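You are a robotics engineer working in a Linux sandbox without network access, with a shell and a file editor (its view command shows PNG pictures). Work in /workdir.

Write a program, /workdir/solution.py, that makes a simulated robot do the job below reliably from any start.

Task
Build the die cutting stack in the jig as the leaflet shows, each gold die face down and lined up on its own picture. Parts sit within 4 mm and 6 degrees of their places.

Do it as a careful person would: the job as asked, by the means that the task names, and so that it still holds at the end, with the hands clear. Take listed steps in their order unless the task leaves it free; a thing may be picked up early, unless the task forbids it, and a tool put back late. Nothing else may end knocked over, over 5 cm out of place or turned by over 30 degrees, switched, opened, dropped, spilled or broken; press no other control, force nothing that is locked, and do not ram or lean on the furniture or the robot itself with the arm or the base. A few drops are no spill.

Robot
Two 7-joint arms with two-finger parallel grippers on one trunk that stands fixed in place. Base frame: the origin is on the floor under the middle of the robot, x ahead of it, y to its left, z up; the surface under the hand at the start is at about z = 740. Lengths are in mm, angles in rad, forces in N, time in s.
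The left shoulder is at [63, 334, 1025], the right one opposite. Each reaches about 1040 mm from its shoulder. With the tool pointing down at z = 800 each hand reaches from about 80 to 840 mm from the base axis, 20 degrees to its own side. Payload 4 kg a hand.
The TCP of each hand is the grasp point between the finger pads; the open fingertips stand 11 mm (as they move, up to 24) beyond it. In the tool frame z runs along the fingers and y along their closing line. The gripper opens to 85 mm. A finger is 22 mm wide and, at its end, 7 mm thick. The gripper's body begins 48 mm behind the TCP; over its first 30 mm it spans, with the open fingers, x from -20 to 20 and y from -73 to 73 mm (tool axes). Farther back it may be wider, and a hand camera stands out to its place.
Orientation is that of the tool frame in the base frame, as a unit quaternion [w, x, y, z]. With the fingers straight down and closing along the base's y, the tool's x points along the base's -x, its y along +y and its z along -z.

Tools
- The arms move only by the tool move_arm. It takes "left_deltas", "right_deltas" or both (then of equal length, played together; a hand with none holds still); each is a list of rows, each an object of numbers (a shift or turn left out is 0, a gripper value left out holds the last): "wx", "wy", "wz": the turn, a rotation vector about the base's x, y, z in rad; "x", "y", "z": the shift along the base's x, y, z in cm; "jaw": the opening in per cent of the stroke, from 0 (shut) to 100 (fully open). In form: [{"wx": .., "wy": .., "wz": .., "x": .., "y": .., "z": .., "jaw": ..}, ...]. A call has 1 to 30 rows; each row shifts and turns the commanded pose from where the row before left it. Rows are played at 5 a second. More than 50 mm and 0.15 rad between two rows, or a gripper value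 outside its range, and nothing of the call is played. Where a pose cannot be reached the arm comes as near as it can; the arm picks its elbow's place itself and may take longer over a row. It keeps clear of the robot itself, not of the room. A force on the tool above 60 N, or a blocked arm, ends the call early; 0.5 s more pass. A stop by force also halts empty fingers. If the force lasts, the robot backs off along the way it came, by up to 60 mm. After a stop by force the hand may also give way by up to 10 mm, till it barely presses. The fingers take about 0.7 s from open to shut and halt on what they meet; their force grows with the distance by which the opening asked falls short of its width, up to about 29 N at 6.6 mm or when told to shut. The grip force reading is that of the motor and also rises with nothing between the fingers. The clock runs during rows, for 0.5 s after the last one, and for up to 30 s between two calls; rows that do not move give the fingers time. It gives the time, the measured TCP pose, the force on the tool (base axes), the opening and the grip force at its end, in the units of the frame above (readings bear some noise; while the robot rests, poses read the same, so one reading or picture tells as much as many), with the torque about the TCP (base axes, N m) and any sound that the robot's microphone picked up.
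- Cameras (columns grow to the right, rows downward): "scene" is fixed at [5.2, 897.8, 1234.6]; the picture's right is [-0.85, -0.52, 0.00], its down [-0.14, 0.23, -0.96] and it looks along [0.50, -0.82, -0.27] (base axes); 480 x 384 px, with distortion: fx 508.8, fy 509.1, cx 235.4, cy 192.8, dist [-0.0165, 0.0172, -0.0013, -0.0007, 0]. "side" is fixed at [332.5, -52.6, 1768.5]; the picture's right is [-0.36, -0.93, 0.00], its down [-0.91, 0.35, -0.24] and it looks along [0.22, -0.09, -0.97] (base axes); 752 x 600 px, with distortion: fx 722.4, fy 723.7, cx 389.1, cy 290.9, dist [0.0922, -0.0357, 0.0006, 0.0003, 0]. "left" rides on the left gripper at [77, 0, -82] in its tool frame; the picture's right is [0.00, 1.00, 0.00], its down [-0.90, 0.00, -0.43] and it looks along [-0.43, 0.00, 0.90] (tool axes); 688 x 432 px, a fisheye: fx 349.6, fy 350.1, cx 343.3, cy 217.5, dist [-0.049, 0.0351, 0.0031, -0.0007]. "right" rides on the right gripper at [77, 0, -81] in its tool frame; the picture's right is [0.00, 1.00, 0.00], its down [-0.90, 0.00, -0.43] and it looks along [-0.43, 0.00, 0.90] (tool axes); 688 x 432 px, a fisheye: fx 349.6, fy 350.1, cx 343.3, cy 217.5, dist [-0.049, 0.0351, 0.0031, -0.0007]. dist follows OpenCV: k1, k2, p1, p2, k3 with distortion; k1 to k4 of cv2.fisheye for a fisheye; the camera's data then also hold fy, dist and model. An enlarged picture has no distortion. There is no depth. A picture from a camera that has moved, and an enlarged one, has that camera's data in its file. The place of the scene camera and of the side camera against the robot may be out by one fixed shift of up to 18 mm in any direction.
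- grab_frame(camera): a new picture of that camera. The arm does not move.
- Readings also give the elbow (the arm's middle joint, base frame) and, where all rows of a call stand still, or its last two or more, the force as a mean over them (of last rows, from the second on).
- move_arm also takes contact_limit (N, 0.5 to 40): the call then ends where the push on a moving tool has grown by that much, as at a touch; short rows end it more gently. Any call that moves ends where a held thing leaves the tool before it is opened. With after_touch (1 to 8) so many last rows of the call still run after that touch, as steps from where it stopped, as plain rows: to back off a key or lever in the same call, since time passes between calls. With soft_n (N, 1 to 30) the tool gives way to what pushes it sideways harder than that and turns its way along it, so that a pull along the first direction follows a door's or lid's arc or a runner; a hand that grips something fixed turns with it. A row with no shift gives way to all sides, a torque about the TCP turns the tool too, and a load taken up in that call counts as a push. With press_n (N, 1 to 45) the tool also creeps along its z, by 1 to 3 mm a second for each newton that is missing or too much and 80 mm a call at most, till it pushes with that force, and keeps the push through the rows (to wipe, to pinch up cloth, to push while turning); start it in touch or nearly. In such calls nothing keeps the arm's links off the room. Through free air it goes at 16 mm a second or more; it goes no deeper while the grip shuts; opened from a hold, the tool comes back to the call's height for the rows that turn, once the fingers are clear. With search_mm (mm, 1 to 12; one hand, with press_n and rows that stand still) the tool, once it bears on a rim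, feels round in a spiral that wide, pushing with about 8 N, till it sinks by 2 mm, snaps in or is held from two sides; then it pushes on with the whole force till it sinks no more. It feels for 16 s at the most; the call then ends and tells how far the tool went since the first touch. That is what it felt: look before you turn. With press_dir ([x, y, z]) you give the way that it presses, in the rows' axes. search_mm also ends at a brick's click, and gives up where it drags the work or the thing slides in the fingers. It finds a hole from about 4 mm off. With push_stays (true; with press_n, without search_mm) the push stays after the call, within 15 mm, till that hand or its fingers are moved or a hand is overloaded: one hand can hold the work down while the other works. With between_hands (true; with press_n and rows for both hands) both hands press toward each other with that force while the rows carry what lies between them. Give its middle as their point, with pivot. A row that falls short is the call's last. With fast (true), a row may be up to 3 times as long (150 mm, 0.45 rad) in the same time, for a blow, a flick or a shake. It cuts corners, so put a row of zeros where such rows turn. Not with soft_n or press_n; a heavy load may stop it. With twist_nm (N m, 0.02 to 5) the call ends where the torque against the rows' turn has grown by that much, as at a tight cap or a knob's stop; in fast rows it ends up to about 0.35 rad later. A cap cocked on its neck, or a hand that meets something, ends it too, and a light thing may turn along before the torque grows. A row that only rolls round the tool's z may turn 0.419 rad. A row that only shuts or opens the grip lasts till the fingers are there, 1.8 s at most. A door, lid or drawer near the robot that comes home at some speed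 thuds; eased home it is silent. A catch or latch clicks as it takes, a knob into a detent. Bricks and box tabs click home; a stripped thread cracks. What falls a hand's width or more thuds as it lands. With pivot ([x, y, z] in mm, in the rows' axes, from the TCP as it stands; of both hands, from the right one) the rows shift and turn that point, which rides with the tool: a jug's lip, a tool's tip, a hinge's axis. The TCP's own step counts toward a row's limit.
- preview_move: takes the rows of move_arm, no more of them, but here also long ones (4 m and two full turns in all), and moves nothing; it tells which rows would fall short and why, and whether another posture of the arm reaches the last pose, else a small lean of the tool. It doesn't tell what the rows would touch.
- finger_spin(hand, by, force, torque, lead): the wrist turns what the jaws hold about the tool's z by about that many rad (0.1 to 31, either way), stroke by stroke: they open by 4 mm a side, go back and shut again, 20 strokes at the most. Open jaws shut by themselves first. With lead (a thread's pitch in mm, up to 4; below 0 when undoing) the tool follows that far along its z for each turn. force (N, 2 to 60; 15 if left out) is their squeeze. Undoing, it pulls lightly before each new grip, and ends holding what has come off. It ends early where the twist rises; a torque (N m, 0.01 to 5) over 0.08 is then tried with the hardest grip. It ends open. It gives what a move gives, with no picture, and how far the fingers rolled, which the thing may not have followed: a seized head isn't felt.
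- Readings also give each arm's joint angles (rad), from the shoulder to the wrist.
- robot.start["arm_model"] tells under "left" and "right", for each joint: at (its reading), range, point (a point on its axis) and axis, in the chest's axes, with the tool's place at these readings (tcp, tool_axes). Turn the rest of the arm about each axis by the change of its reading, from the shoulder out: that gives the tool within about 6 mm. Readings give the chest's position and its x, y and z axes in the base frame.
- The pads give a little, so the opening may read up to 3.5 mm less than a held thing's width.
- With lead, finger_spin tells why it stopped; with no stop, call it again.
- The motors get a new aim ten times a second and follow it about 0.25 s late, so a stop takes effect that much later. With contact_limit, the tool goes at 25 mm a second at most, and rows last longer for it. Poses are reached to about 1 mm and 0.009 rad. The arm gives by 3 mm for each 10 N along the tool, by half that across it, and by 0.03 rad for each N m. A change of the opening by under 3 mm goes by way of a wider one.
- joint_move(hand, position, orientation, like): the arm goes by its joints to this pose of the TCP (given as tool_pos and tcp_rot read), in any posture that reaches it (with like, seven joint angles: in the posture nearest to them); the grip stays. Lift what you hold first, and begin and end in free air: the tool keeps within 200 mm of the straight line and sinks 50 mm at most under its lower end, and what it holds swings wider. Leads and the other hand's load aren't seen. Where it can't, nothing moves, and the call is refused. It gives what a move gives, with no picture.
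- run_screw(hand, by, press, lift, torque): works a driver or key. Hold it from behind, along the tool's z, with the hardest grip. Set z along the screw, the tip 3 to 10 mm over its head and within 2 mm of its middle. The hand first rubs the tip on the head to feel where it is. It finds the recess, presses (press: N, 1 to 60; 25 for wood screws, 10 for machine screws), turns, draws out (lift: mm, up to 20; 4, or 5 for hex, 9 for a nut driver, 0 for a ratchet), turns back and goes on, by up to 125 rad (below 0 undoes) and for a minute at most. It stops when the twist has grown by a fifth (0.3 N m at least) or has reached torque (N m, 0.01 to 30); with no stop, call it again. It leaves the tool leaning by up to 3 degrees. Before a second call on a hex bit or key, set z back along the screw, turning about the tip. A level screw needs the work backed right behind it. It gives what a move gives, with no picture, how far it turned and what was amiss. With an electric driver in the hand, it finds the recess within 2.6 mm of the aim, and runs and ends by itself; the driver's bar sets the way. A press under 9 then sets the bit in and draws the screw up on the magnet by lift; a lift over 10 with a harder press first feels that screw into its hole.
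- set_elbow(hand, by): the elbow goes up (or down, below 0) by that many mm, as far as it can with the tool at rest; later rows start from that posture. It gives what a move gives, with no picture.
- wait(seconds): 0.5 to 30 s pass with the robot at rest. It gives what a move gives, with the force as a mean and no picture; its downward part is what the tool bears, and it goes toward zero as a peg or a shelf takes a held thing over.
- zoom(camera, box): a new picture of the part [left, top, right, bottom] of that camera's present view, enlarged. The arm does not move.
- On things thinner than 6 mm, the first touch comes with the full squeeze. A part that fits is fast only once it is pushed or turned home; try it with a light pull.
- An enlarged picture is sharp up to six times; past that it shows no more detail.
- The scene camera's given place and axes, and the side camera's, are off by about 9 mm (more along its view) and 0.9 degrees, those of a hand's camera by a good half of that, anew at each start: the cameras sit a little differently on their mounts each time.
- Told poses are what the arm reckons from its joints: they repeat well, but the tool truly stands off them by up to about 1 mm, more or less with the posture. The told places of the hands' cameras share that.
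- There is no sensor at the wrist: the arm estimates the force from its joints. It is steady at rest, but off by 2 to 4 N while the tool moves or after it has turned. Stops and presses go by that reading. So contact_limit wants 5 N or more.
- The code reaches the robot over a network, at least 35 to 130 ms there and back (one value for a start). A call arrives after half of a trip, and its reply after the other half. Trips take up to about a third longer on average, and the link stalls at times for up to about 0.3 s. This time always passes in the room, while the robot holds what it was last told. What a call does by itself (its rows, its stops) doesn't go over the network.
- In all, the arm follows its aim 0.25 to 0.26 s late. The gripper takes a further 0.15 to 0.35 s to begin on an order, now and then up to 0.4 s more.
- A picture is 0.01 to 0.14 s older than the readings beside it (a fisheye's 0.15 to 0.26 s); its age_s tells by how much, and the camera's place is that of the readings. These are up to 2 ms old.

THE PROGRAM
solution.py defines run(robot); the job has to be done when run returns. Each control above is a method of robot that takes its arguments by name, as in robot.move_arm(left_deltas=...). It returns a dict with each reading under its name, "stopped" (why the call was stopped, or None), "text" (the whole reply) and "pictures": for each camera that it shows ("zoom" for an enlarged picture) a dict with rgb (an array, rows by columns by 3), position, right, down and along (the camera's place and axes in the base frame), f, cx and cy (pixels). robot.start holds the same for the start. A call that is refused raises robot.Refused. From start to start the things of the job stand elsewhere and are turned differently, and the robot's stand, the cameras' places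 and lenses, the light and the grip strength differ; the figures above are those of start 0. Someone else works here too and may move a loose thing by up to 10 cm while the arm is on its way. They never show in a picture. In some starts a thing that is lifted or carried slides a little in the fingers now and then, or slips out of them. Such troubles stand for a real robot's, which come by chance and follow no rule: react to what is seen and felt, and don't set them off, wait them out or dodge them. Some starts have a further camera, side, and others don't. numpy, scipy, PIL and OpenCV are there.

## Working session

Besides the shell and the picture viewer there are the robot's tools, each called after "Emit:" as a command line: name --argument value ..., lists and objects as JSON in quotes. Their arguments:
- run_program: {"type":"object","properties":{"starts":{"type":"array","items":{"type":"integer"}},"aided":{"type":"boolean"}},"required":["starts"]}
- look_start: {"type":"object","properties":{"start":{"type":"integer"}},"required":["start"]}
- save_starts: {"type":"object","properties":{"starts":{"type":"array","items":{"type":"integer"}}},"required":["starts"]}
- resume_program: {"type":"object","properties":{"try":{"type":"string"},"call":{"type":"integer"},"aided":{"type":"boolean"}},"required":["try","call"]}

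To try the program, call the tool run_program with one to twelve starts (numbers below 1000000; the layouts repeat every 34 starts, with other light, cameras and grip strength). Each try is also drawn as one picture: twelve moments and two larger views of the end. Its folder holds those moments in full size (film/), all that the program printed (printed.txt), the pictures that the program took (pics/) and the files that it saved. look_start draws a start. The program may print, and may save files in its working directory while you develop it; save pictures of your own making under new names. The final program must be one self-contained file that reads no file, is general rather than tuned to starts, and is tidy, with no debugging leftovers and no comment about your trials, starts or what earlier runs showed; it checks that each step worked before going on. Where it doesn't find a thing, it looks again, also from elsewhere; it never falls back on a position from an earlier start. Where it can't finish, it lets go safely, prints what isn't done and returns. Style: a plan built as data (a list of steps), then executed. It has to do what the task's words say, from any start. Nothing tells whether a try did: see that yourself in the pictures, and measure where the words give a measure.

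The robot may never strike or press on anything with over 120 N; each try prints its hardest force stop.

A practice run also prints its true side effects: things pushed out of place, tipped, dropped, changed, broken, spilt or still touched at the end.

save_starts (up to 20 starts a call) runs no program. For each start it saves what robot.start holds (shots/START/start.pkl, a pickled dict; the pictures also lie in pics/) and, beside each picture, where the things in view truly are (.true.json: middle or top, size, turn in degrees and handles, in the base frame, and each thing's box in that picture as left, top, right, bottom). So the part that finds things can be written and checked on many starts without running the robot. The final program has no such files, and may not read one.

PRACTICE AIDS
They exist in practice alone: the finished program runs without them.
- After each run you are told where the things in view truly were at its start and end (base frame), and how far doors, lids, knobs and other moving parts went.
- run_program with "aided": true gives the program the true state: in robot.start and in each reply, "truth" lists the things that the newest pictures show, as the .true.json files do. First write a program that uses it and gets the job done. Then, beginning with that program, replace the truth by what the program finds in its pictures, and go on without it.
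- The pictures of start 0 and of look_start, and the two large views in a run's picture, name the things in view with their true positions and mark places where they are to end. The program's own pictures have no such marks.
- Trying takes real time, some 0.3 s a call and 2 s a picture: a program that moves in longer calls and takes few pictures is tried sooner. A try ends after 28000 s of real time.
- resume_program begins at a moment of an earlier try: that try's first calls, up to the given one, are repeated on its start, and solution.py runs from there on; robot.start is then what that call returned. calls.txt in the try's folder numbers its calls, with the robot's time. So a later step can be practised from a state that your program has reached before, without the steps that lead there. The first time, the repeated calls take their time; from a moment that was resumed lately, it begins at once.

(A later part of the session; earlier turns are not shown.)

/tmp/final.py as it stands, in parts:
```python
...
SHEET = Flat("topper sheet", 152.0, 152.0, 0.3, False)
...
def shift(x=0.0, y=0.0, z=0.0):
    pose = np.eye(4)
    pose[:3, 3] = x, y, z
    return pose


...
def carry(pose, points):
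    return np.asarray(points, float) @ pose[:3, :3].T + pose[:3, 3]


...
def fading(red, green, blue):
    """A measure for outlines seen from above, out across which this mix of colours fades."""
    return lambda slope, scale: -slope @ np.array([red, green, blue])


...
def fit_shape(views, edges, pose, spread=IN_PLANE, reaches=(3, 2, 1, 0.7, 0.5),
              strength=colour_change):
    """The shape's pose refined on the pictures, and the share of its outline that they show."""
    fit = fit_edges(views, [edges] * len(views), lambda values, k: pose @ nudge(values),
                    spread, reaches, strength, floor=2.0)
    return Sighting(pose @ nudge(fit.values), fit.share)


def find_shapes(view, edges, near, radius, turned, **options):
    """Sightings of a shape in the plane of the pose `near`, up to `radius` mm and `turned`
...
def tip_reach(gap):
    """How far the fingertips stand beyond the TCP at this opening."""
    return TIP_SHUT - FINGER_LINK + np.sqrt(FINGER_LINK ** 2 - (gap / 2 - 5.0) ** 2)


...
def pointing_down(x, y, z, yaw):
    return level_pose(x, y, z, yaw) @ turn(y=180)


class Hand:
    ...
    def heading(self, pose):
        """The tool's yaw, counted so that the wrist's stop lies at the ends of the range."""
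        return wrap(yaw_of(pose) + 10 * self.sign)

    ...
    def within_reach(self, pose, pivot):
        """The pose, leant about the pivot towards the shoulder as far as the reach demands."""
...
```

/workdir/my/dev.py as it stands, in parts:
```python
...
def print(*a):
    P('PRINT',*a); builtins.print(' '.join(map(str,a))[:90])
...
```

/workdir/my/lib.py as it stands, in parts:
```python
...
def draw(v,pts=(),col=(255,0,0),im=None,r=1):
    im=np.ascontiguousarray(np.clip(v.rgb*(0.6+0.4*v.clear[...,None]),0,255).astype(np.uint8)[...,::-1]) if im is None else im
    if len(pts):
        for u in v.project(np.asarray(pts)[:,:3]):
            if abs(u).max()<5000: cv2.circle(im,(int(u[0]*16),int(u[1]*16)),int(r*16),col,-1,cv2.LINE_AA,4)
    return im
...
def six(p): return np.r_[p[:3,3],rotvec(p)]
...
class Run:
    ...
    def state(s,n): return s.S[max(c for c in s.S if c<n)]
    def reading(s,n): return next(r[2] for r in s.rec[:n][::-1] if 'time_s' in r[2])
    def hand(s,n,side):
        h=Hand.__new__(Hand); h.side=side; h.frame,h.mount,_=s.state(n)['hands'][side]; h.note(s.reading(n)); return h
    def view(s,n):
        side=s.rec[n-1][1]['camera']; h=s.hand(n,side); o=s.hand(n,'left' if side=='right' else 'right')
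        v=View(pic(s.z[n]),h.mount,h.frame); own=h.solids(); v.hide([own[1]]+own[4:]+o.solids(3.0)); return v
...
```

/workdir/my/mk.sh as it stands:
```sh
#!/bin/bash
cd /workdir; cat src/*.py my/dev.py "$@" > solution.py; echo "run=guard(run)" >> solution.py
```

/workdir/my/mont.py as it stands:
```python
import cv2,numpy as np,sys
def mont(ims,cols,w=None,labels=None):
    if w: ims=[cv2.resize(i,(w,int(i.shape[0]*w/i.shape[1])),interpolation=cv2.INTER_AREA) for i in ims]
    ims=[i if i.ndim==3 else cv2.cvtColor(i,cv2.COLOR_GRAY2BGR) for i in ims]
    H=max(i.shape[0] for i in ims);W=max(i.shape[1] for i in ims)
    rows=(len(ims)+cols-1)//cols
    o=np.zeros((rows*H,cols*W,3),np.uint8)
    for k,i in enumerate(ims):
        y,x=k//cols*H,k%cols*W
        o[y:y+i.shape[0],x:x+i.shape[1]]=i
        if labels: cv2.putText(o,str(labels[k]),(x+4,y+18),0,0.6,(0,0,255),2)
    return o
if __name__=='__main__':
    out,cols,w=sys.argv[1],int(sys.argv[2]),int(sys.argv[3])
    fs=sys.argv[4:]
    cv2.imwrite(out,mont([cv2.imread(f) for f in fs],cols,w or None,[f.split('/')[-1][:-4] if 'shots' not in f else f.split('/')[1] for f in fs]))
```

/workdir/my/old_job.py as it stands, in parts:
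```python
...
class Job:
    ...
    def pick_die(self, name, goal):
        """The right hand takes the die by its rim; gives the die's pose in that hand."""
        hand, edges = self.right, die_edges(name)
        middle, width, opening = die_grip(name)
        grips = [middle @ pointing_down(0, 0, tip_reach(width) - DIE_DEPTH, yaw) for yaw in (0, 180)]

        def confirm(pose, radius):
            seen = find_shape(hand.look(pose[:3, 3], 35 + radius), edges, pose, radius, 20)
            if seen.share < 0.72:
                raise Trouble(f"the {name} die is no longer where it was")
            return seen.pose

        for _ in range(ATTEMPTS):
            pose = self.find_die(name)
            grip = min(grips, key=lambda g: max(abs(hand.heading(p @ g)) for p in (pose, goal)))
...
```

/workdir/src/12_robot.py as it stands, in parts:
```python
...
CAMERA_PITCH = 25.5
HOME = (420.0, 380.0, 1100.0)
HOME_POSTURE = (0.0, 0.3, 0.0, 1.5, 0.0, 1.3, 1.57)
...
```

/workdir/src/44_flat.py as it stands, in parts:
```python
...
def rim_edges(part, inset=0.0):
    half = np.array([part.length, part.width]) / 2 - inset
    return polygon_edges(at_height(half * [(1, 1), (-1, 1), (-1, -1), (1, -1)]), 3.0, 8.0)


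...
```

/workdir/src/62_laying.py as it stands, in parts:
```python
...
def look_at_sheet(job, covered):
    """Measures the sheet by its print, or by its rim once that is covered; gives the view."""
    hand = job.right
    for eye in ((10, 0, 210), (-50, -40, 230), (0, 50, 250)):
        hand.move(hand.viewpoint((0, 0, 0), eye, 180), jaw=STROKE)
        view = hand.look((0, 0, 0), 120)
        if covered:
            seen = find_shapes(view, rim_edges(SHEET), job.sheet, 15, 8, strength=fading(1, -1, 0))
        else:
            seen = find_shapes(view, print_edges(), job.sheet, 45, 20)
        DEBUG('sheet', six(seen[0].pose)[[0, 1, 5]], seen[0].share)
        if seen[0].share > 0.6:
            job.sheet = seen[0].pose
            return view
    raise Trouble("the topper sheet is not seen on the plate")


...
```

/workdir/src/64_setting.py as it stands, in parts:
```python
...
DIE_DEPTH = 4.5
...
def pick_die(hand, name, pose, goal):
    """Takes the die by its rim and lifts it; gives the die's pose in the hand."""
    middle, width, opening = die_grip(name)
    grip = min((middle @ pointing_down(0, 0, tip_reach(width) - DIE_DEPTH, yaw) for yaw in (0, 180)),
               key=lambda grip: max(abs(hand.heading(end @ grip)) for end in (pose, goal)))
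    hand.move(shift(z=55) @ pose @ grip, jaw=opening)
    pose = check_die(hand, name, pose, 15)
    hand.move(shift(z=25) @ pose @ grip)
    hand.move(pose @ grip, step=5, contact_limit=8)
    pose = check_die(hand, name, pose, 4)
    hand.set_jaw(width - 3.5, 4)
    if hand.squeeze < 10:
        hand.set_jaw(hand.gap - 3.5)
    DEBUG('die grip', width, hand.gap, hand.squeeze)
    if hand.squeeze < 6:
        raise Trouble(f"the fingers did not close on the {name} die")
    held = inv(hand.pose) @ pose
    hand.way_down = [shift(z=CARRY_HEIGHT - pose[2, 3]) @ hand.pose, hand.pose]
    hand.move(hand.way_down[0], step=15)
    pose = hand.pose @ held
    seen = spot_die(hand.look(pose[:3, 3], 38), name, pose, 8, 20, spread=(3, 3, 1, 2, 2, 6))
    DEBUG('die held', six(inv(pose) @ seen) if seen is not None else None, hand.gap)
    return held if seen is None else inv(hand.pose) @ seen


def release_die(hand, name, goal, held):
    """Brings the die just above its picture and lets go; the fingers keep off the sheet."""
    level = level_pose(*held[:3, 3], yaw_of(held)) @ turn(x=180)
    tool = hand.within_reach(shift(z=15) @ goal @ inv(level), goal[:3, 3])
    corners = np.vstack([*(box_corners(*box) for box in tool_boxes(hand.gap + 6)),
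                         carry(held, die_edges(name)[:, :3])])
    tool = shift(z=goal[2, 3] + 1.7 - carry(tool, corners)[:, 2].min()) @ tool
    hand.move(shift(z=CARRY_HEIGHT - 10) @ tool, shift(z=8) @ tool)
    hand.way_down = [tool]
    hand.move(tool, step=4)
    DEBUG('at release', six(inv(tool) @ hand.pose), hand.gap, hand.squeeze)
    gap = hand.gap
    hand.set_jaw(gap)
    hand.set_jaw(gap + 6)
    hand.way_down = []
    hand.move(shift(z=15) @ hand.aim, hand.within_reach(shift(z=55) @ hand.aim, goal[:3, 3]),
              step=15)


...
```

```bash
cd /workdir && for s in 42 43; do grep -v "standing\|truth\|spot\|die grip\|at release\|gripped\|STEP.*set the" runs/029_start$s/log.txt | cut -c1-120; done | head -170
```

```text
STEP 0 find the jig and calibrate the cameras on it 0.0 0.46
  18 cal right [732.25 -10.73 789.9   -0.     0.     0.02] [ 3.87 -1.88  0.7  -0.34  0.31 -0.18] [0.86 0.79 0.86 0.97 0.
  31 cal left [732.2  -10.66 790.13  -0.     0.    -0.26] [-3.11  5.39 -0.84  0.37 -0.   -0.07] [0.9  0.85 0.83 0.9  0.7
STEP 32 lay the bottom plate 56.2 3.19
  47 held left [-1.02  1.11 -0.54  0.5  -0.33 -0.49] 1.0 3.2
  54 held right [ 0.93  0.94 -0.45 -0.37 -0.    0.12] 1.0 3.2
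  55 down [2.5 1.1 1. ]
STEP 59 seat the bottom plate 115.2 7.51
  63 laid green plate [ 0.22  0.31 -0.42  0.45 -0.13  0.08] 0.99
STEP 64 feel the height of the bottom plate 123.5 8.42
  68 felt 0.02 789.92
STEP 68 lay the topper sheet 130.3 8.44
  83 held left [ 0.65 -0.79  0.88 -0.21  0.39 -0.5 ] 0.98 0.3
  90 held right [-1.5   2.61  0.02 -0.14 -0.01 -0.03] 0.99 0.3
  91 down [2.8 0.9 0.6]
STEP 95 centre the topper sheet 187.0 12.5
  97 sheet [ 0.68  1.52 -0.13] 0.91
  101 drag 0.37 -0.09 -0.87 [1.7 3.8 4.9]
  105 sheet [-0.04  0.58  0.01] 0.95
  115 die held [ 1.08  1.09  0.78 -0.93 -0.81  1.04] 29.6
  121 die set tulip [-0.21 -3.42  0.78] 1
  125 drag -0.14 0.81 -0.34 [-1.1  1.2  1.8]
  129 die slid tulip [-0.36  0.44 -0.01] 1
  137 die held [-0.92  0.92  0.99 -0.62 -1.16 -1.57] 32.0
  143 die set butterfly [ 4.49 -3.15  1.42] 1
  147 drag -0.42 0.32 -0.26 [0.2 1.2 3.2]
  151 die slid butterfly [ 1.02 -1.19 -0.08] 1
  159 die held [ 0.78  0.27  0.56 -1.17 -0.56 -0.69] 32.0
  165 die set wild rose [ 1.82 -4.49 -1.88] 1
  169 drag -0.24 0.9 -0.16 [-0.9 -2.   2.9]
  173 die slid wild rose [-0.17 -2.04 -0.1 ] 1
  177 drag -0.09 0.65 -1.02 [ 0.7 -1.7  2.8]
  181 die slid wild rose [ 0.21 -1.22 -0.01] 1
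  189 die held [-1.33 -0.29  0.88 -0.37 -0.82 -0.44] 34.4
  195 die set bow [ 2.61 -1.19 -0.46] 1
  199 drag -0.2 0.3 0.75 [-0.2 -1.1  1.3]
  203 die slid bow [ 1.33 -0.72 -0.09] 1
  211 die held [-0.71  0.21  0.69  0.19 -1.11 -1.28] 28.8
  217 die set teacup [ 1.82 -1.73  0.72] 1
  221 drag -0.15 0.38 0.04 [-1.2  1.   3.5]
  225 die slid teacup [ 0.9  -0.39  0.15] 1
  233 die held [ 0.22  0.14  0.67 -0.29 -1.31 -0.99] 36.0
  239 die set heart [ 2.23 -2.82 -1.64] 1
  243 drag -0.03 0.63 -0.24 [-0.5 -0.8  4.2]
  247 die slid heart [ 0.55 -0.74 -0.29] 1
  255 die held [ 0.39  0.64  0.3  -1.34 -0.08 -2.46] 25.9
  261 die set gift tag [-0.16 -1.42  2.82] 1
  269 die held [ 0.71  0.37  0.81 -1.49 -0.61 -1.03] 28.5
  275 die set oak leaf [-0.49 -0.34 -1.11] 1
  284 die held [ 0.16 -1.57  0.49 -0.85  0.91 -6.35] 22.4
  290 die set bluebird [-0.2  -1.88  1.68] 1
STEP 290 check all dies 473.6 30.83
  292 sheet [0.81 0.26 0.25] 0.5
  294 sheet [-0.39  0.39  0.28] 0.5
  NOTE 295 right hand out of reach, approached as far as the arm can :: row 4 (row 4: the arm would meet the other arm; 
PRINT Trying to check all dies: the right hand fell short by 7 mm, 3 deg
STEP 303 check all dies 500.4 31.33
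  305 sheet [0.89 0.43 0.32] 0.5
  307 sheet [-0.82  0.04  0.27] 0.5
  309 sheet [0.26 1.5  0.29] 0.5
PRINT Trying to check all dies: the topper sheet is not seen on the plate
STEP 317 check all dies 524.4 32.21
  319 sheet [-0.99  0.23  0.31] 0.5
  321 sheet [-0.17  0.32  0.29] 0.5
  323 sheet [0.32 1.41 0.28] 0.5
PRINT Trying to check all dies: the topper sheet is not seen on the plate
STEP 331 check all dies 548.3 33.05
  333 sheet [0.87 0.38 0.31] 0.5
  335 sheet [-0.49  0.45  0.28] 0.51
  337 sheet [0.04 1.47 0.28] 0.5
PRINT Trying to check all dies: the topper sheet is not seen on the plate
PRINT Not done: check all dies; lay the shim; seat the shim; lay the top plate; seat the top plate; check the finished s
END 345
STEP 0 find the jig and calibrate the cameras on it 0.0 0.53
  18 cal right [632.84 -10.5  790.12   0.    -0.     0.08] [-0.38  2.66  3.96  0.5   0.49  0.35] [0.92 0.94 0.95 0.99 0.
  31 cal left [632.76  -9.84 789.67   0.     0.     0.01] [-1.56  1.24 -0.63  0.55 -0.06  0.35] [0.91 0.92 0.95 0.96 0.9
STEP 32 lay the bottom plate 64.8 2.96
  47 held left [-1.19  1.36 -0.63 -0.28 -0.03 -0.24] 0.98 3.1
  54 held right [ 1.01  0.27  0.62 -0.24 -0.06  0.  ] 1.0 3.1
  55 down [ 2.1 -3.8 -0.5]
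STEP 59 seat the bottom plate 122.4 6.78
  63 laid green plate [-0.08  1.05  0.01  0.27 -0.02 -0.02] 0.99
STEP 64 feel the height of the bottom plate 130.7 7.79
  68 felt -0.3 789.82
STEP 68 lay the topper sheet 137.7 7.8
  83 held left [ 0.07 -0.66  1.42 -0.    0.13 -0.45] 0.98 0.3
  90 held right [-0.84  1.74  0.75  0.04 -0.07 -0.1 ] 1.0 0.3
  91 down [ 1.9 -3.5  0.4]
STEP 95 centre the topper sheet 195.6 12.48
  97 sheet [ 0.88  1.76 -0.04] 0.97
  101 drag 0.39 -0.64 -1.34 [ 3.2 -1.6  1.4]
  105 sheet [-0.18 -0.15  0.02] 0.98
  116 die held [-0.42  1.13  0.44 -0.3  -0.31  0.55] 29.7
  122 die set tulip [ 0.02 -1.31 -0.4 ] 1
  131 die held [-0.93 -0.25  0.73 -0.2  -1.08 -0.56] 31.8
  137 die set butterfly [ 1.64 -0.53  0.58] 1
  146 die held [-0.12  0.44  0.56 -0.61 -0.17  0.06] 31.8
  152 die set wild rose [ 0.92 -1.09 -3.24] 1
  156 drag 0.0 0.35 0.17 [ 1.1 -0.6  1. ]
  160 die slid wild rose [-0.06 -0.65 -2.09] 1
  169 die held [-0.85 -0.41  0.71 -0.43 -0.34 -0.94] 34.3
  175 die set bow [ 1.83 -0.82 -0.31] 1
  179 drag 0.01 0.18 0.85 [ 0.5 -1.6  3.6]
  183 die slid bow [-0.85  1.46 -0.35] 1
  192 die held [-0.88 -0.97  0.58 -0.21 -0.86 -0.61] 28.7
  198 die set teacup [-0.31 -0.17 -0.22] 1
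  206 die held [-0.31  0.73  0.25 -0.19 -0.64 -0.08] 36.0
  212 die set heart [ 0.14 -0.86 -1.67] 1
  221 die held [-0.26 -0.77  0.33 -1.39 -0.07 -0.23] 25.9
  227 die set gift tag [ 0.21 -0.56 -1.02] 1
  236 die held [-0.61  0.55  0.33 -1.14  0.19 -0.04] 28.3
  242 die set oak leaf [ 0.57 -0.21 -1.1 ] 1
  251 die held [-0.08  1.62  0.45 -0.84  1.27 -6.4 ] 22.4
  257 die set bluebird [-1.58 -0.77  0.26] 1
STEP 257 check all dies 436.6 28.01
  259 sheet [0.14 0.3  0.28] 0.52
  261 sheet [-0.77 -0.6   0.33] 0.5
  NOTE 262 right hand out of reach, approached as far as the arm can :: row 4 (row 4: the arm would meet the other arm; 
  263 sheet [-0.32  1.63  0.29] 0.5
PRINT Trying to check all dies: the topper sheet is not seen on the plate
STEP 271 check all dies 463.7 28.94
  273 sheet [-0.24  0.12 -0.26] 0.52
  275 sheet [-0.8  -0.72  0.33] 0.5
  277 sheet [0.23 0.69 0.27] 0.5
PRINT Trying to check all dies: the topper sheet is not seen on the plate
STEP 285 check all dies 487.2 29.91
  287 sheet [0.06 0.22 0.36] 0.52
  289 sheet [-0.83 -0.65  0.32] 0.5
  291 sheet [0.07 0.24 0.28] 0.52
PRINT Trying to check all dies: the topper sheet is not seen on the plate
STEP 299 check all dies 510.7 30.7
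  301 sheet [-0.24 -0.51  0.36] 1.0
  301 die check tulip [-0.06 -1.53 -0.7 ]
  301 die check butterfly [1.76 0.15 0.09]
  301 die check wild rose [ 0.23 -0.61 -2.35]
  301 die check bow [-1.13  1.85 -0.49]
  301 die check teacup [-0.22  1.13 -0.58]
  301 die check heart [ 0.36 -0.01 -2.17]
  301 die check gift tag [ 0.12 -0.36 -1.56]
  301 die check oak leaf [ 0.29 -0.51 -1.47]
  301 die check bluebird [-2.35 -0.73 -0.21]
  302 die set bluebird [-3.01 -1.04 -0.18] 1
  306 drag 0.01 -0.02 -0.44 [0.7 0.4 2.7]
  310 die slid bluebird [-0.32  0.04  0.08] 1
STEP 310 lay the shim 526.1 31.85
  325 held left [-0.67  1.   -0.6   0.89  0.29 -0.27] 1.0 0.7
  332 held right [ 0.16 -0.57  0.24  0.02  0.05  0.07] 0.98 0.7
  333 down [ 1.1 -2.   0.8]
STEP 337 seat the shim 582.0 34.86
  341 laid milky shim [ 0.96  3.17 -1.62 -0.58 -0.21 -0.01] 1.0
STEP 342 lay the top plate 590.1 35.57
  357 held left [ 1.17  0.82 -0.19  0.09  0.31 -0.41] 1.0 3.1
  364 held right [-1.16  1.09  0.02 -0.29 -0.03  0.42] 1.0 3.1
  365 down [ 0.  -1.3  0.9]
STEP 369 seat the top plate 645.8 38.99
  373 laid green plate [-0.06  1.21 -0.38  0.26 -0.1  -0.01] 0.99
STEP 374 check the finished stack 654.5 40.48
  376 die check tulip [-0.39 -1.19 -0.77]
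  376 die check butterfly [1.01 0.16 0.09]
  376 die check wild rose [-0.73 -0.31 -2.4 ]
  376 die check bow [-1.44  1.78 -0.45]
  376 die check teacup [-0.98  1.09 -0.58]
  376 die check heart [-0.54 -0.15 -2.21]
  376 die check gift tag [-0.54 -0.45 -1.2 ]
  376 die check oak leaf [-0.2  -1.14 -1.41]
  376 die check bluebird [-0.46  0.07 -0.07]
PRINT The stack is built.
END 384
```

```bash
cd /workdir && grep NOTE runs/029_start4*/log.txt | cut -c1-420; cat > my/t.py <<'EOF'
from lib import *
r=Run('029_start43'); v=r.view(259); im=draw(v,carry(shift(z=3.35),rim_edges(SHEET)[:,:3]),r=0.6)
r2=Run('029_start42'); v2=r2.view(292); im2=draw(v2)
cv2.imwrite('/tmp/a.png',np.hstack([im,im2]))
for n in (261,262): print(r.reading(n)['right_elbow'],r.reading(n)['left_elbow'],r.reading(n)['right_joint angles'],r.reading(n)['left_joint angles'])
EOF
python3 my/t.py
```

```text
runs/029_start42/log.txt:  NOTE 295 right hand out of reach, approached as far as the arm can :: row 4 (row 4: the arm would meet the other arm; short by 7.0 mm and 0.052 rad)
runs/029_start43/log.txt:  NOTE 262 right hand out of reach, approached as far as the arm can :: row 4 (row 4: the arm would meet the other arm; short by 7.0 mm and 0.052 rad)
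[163.7, -126.1, 1377.9] [167.9, 364.0, 1429.7] [1.131, 0.564, 0.75, 1.854, -0.688, 0.412, -0.012] [-0.251, 0.279, -0.506, 1.646, -0.363, 0.813, -0.084]
[205.1, -58.1, 1311.1] [167.9, 364.0, 1429.7] [1.103, 0.813, 0.766, 1.199, -0.265, 1.119, -0.452] [-0.251, 0.279, -0.506, 1.646, -0.363, 0.813, -0.084]
```

View /tmp/a.png

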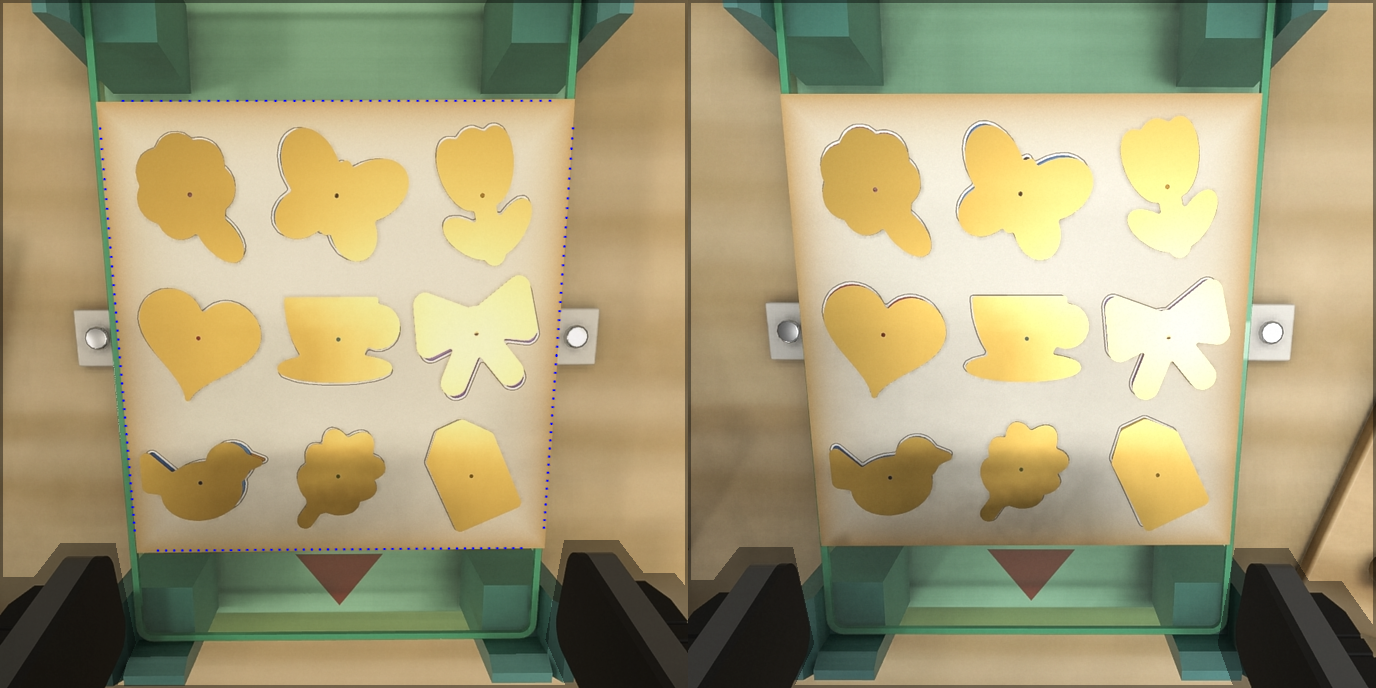

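```bash
cd /workdir && cat > my/ed.py <<'EOF'
def sub(f,a,b):
    import glob
    f=glob.glob(f'/workdir/src/{f}*')[0]
    s=open(f).read(); assert s.count(a)==1,(f,a,s.count(a)); open(f,'w').write(s.replace(a,b))
EOF
cat > my/t.py <<'EOF'
from ed import sub
sub('62','''            seen = find_shapes(view, rim_edges(SHEET), job.sheet, 15, 8, strength=fading(1, -1, 0))''','''            seen = find_shapes(view, rim_edges(SHEET), job.sheet, 15, 8, reaches=(3, 2, 2),
                               strength=fading(1, -1, 0))''')
sub('62','(0, 50, 250)','(20, -60, 250)'); sub('64','(0, 50, 250)','(20, -60, 250)')
sub('12','380.0, 1100','430.0, 1100')
sub('64','''    tool = hand.within_reach(shift(z=15) @ goal @ inv(level), goal[:3, 3])
''','''    above = shift(z=15) @ goal
    tool = hand.within_reach(above @ inv(level), above[:3, 3])
''')
sub('64','''    grip = min((middle @ pointing_down(0, 0, tip_reach(width) - DIE_DEPTH, yaw) for yaw in (0, 180)),
               key=lambda grip: max(abs(hand.heading(end @ grip)) for end in (pose, goal)))
''','''    grips = [middle @ pointing_down(0, 0, tip_reach(width) - DIE_DEPTH, yaw) for yaw in (0, 180)]
    grip = min(grips, key=lambda grip: max(abs(hand.heading(end @ grip)) for end in (pose, goal)))
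''')
from lib import *
for run,ns in (('029_start42',(292,294,305,307,309,319,321)),('029_start43',(259,261,263,273,275,277,301))):
    r=Run(run)
    for n in ns:
        s=r.state(n)['job']['sheet']; v=r.view(n)
        a=find_shapes(v, rim_edges(SHEET), s, 15, 8, reaches=(3, 2, 2),strength=fading(1, -1, 0))[0]
        b=fit_shape([v],rim_edges(SHEET),a.pose,spread=(4,4,4,.01,.01,6),reaches=(3,2,1,1),strength=fading(1, -1, 0))
        print(n,six(s)[[0,1,5]],six(a.pose)[[0,1,5]],round(a.share,2),six(b.pose)[[0,1,2,5]],round(b.share,2))
EOF
python3 my/t.py
```

```text
292 [-0.04  0.58  0.01] [0.58 0.6  0.27] 1.0 [0.43 0.58 4.48 0.26] 1.0
294 [-0.04  0.58  0.01] [0.02 0.68 0.26] 1.0 [-0.23  0.58  4.76  0.3 ] 1.0
305 [-0.04  0.58  0.01] [0.69 0.85 0.32] 1.0 [0.42 0.85 4.73 0.34] 1.0
307 [-0.04  0.58  0.01] [-0.35  0.32  0.22] 1.0 [-0.63  0.23  4.81  0.29] 1.0
309 [-0.04  0.58  0.01] [0.02 1.23 0.29] 1.0 [-0.24  1.37  4.86  0.29] 1.0
319 [-0.04  0.58  0.01] [-0.76  0.44  0.28] 1.0 [-0.05  0.92  5.42  0.32] 1.0
321 [-0.04  0.58  0.01] [0.21 0.58 0.29] 1.0 [-0.02  0.46  4.63  0.31] 1.0
259 [-0.18 -0.15  0.02] [-0.07 -0.04  0.29] 1.0 [-0.16 -0.06  4.34  0.29] 1.0
261 [-0.18 -0.15  0.02] [-0.43 -0.33  0.32] 1.0 [-0.67 -0.44  4.49  0.3 ] 1.0
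263 [-0.18 -0.15  0.02] [-0.64  1.4   0.24] 1.0 [-0.85  1.36  4.94  0.33] 1.0
273 [-0.18 -0.15  0.02] [0.11 0.14 0.29] 1.0 [-0.13  0.02  4.71  0.31] 1.0
275 [-0.18 -0.15  0.02] [-0.41 -0.44  0.35] 1.0 [-0.67 -0.53  4.7   0.3 ] 1.0
277 [-0.18 -0.15  0.02] [-0.05  0.47  0.24] 0.99 [-0.2   0.51  4.83  0.3 ] 1.0
301 [-0.18 -0.15  0.02] [-0.27 -0.5   0.34] 1.0 [-0.28 -0.5   3.63  0.34] 1.0
```

```bash
cd /workdir && my/mk.sh
```

```text
(no output)
```

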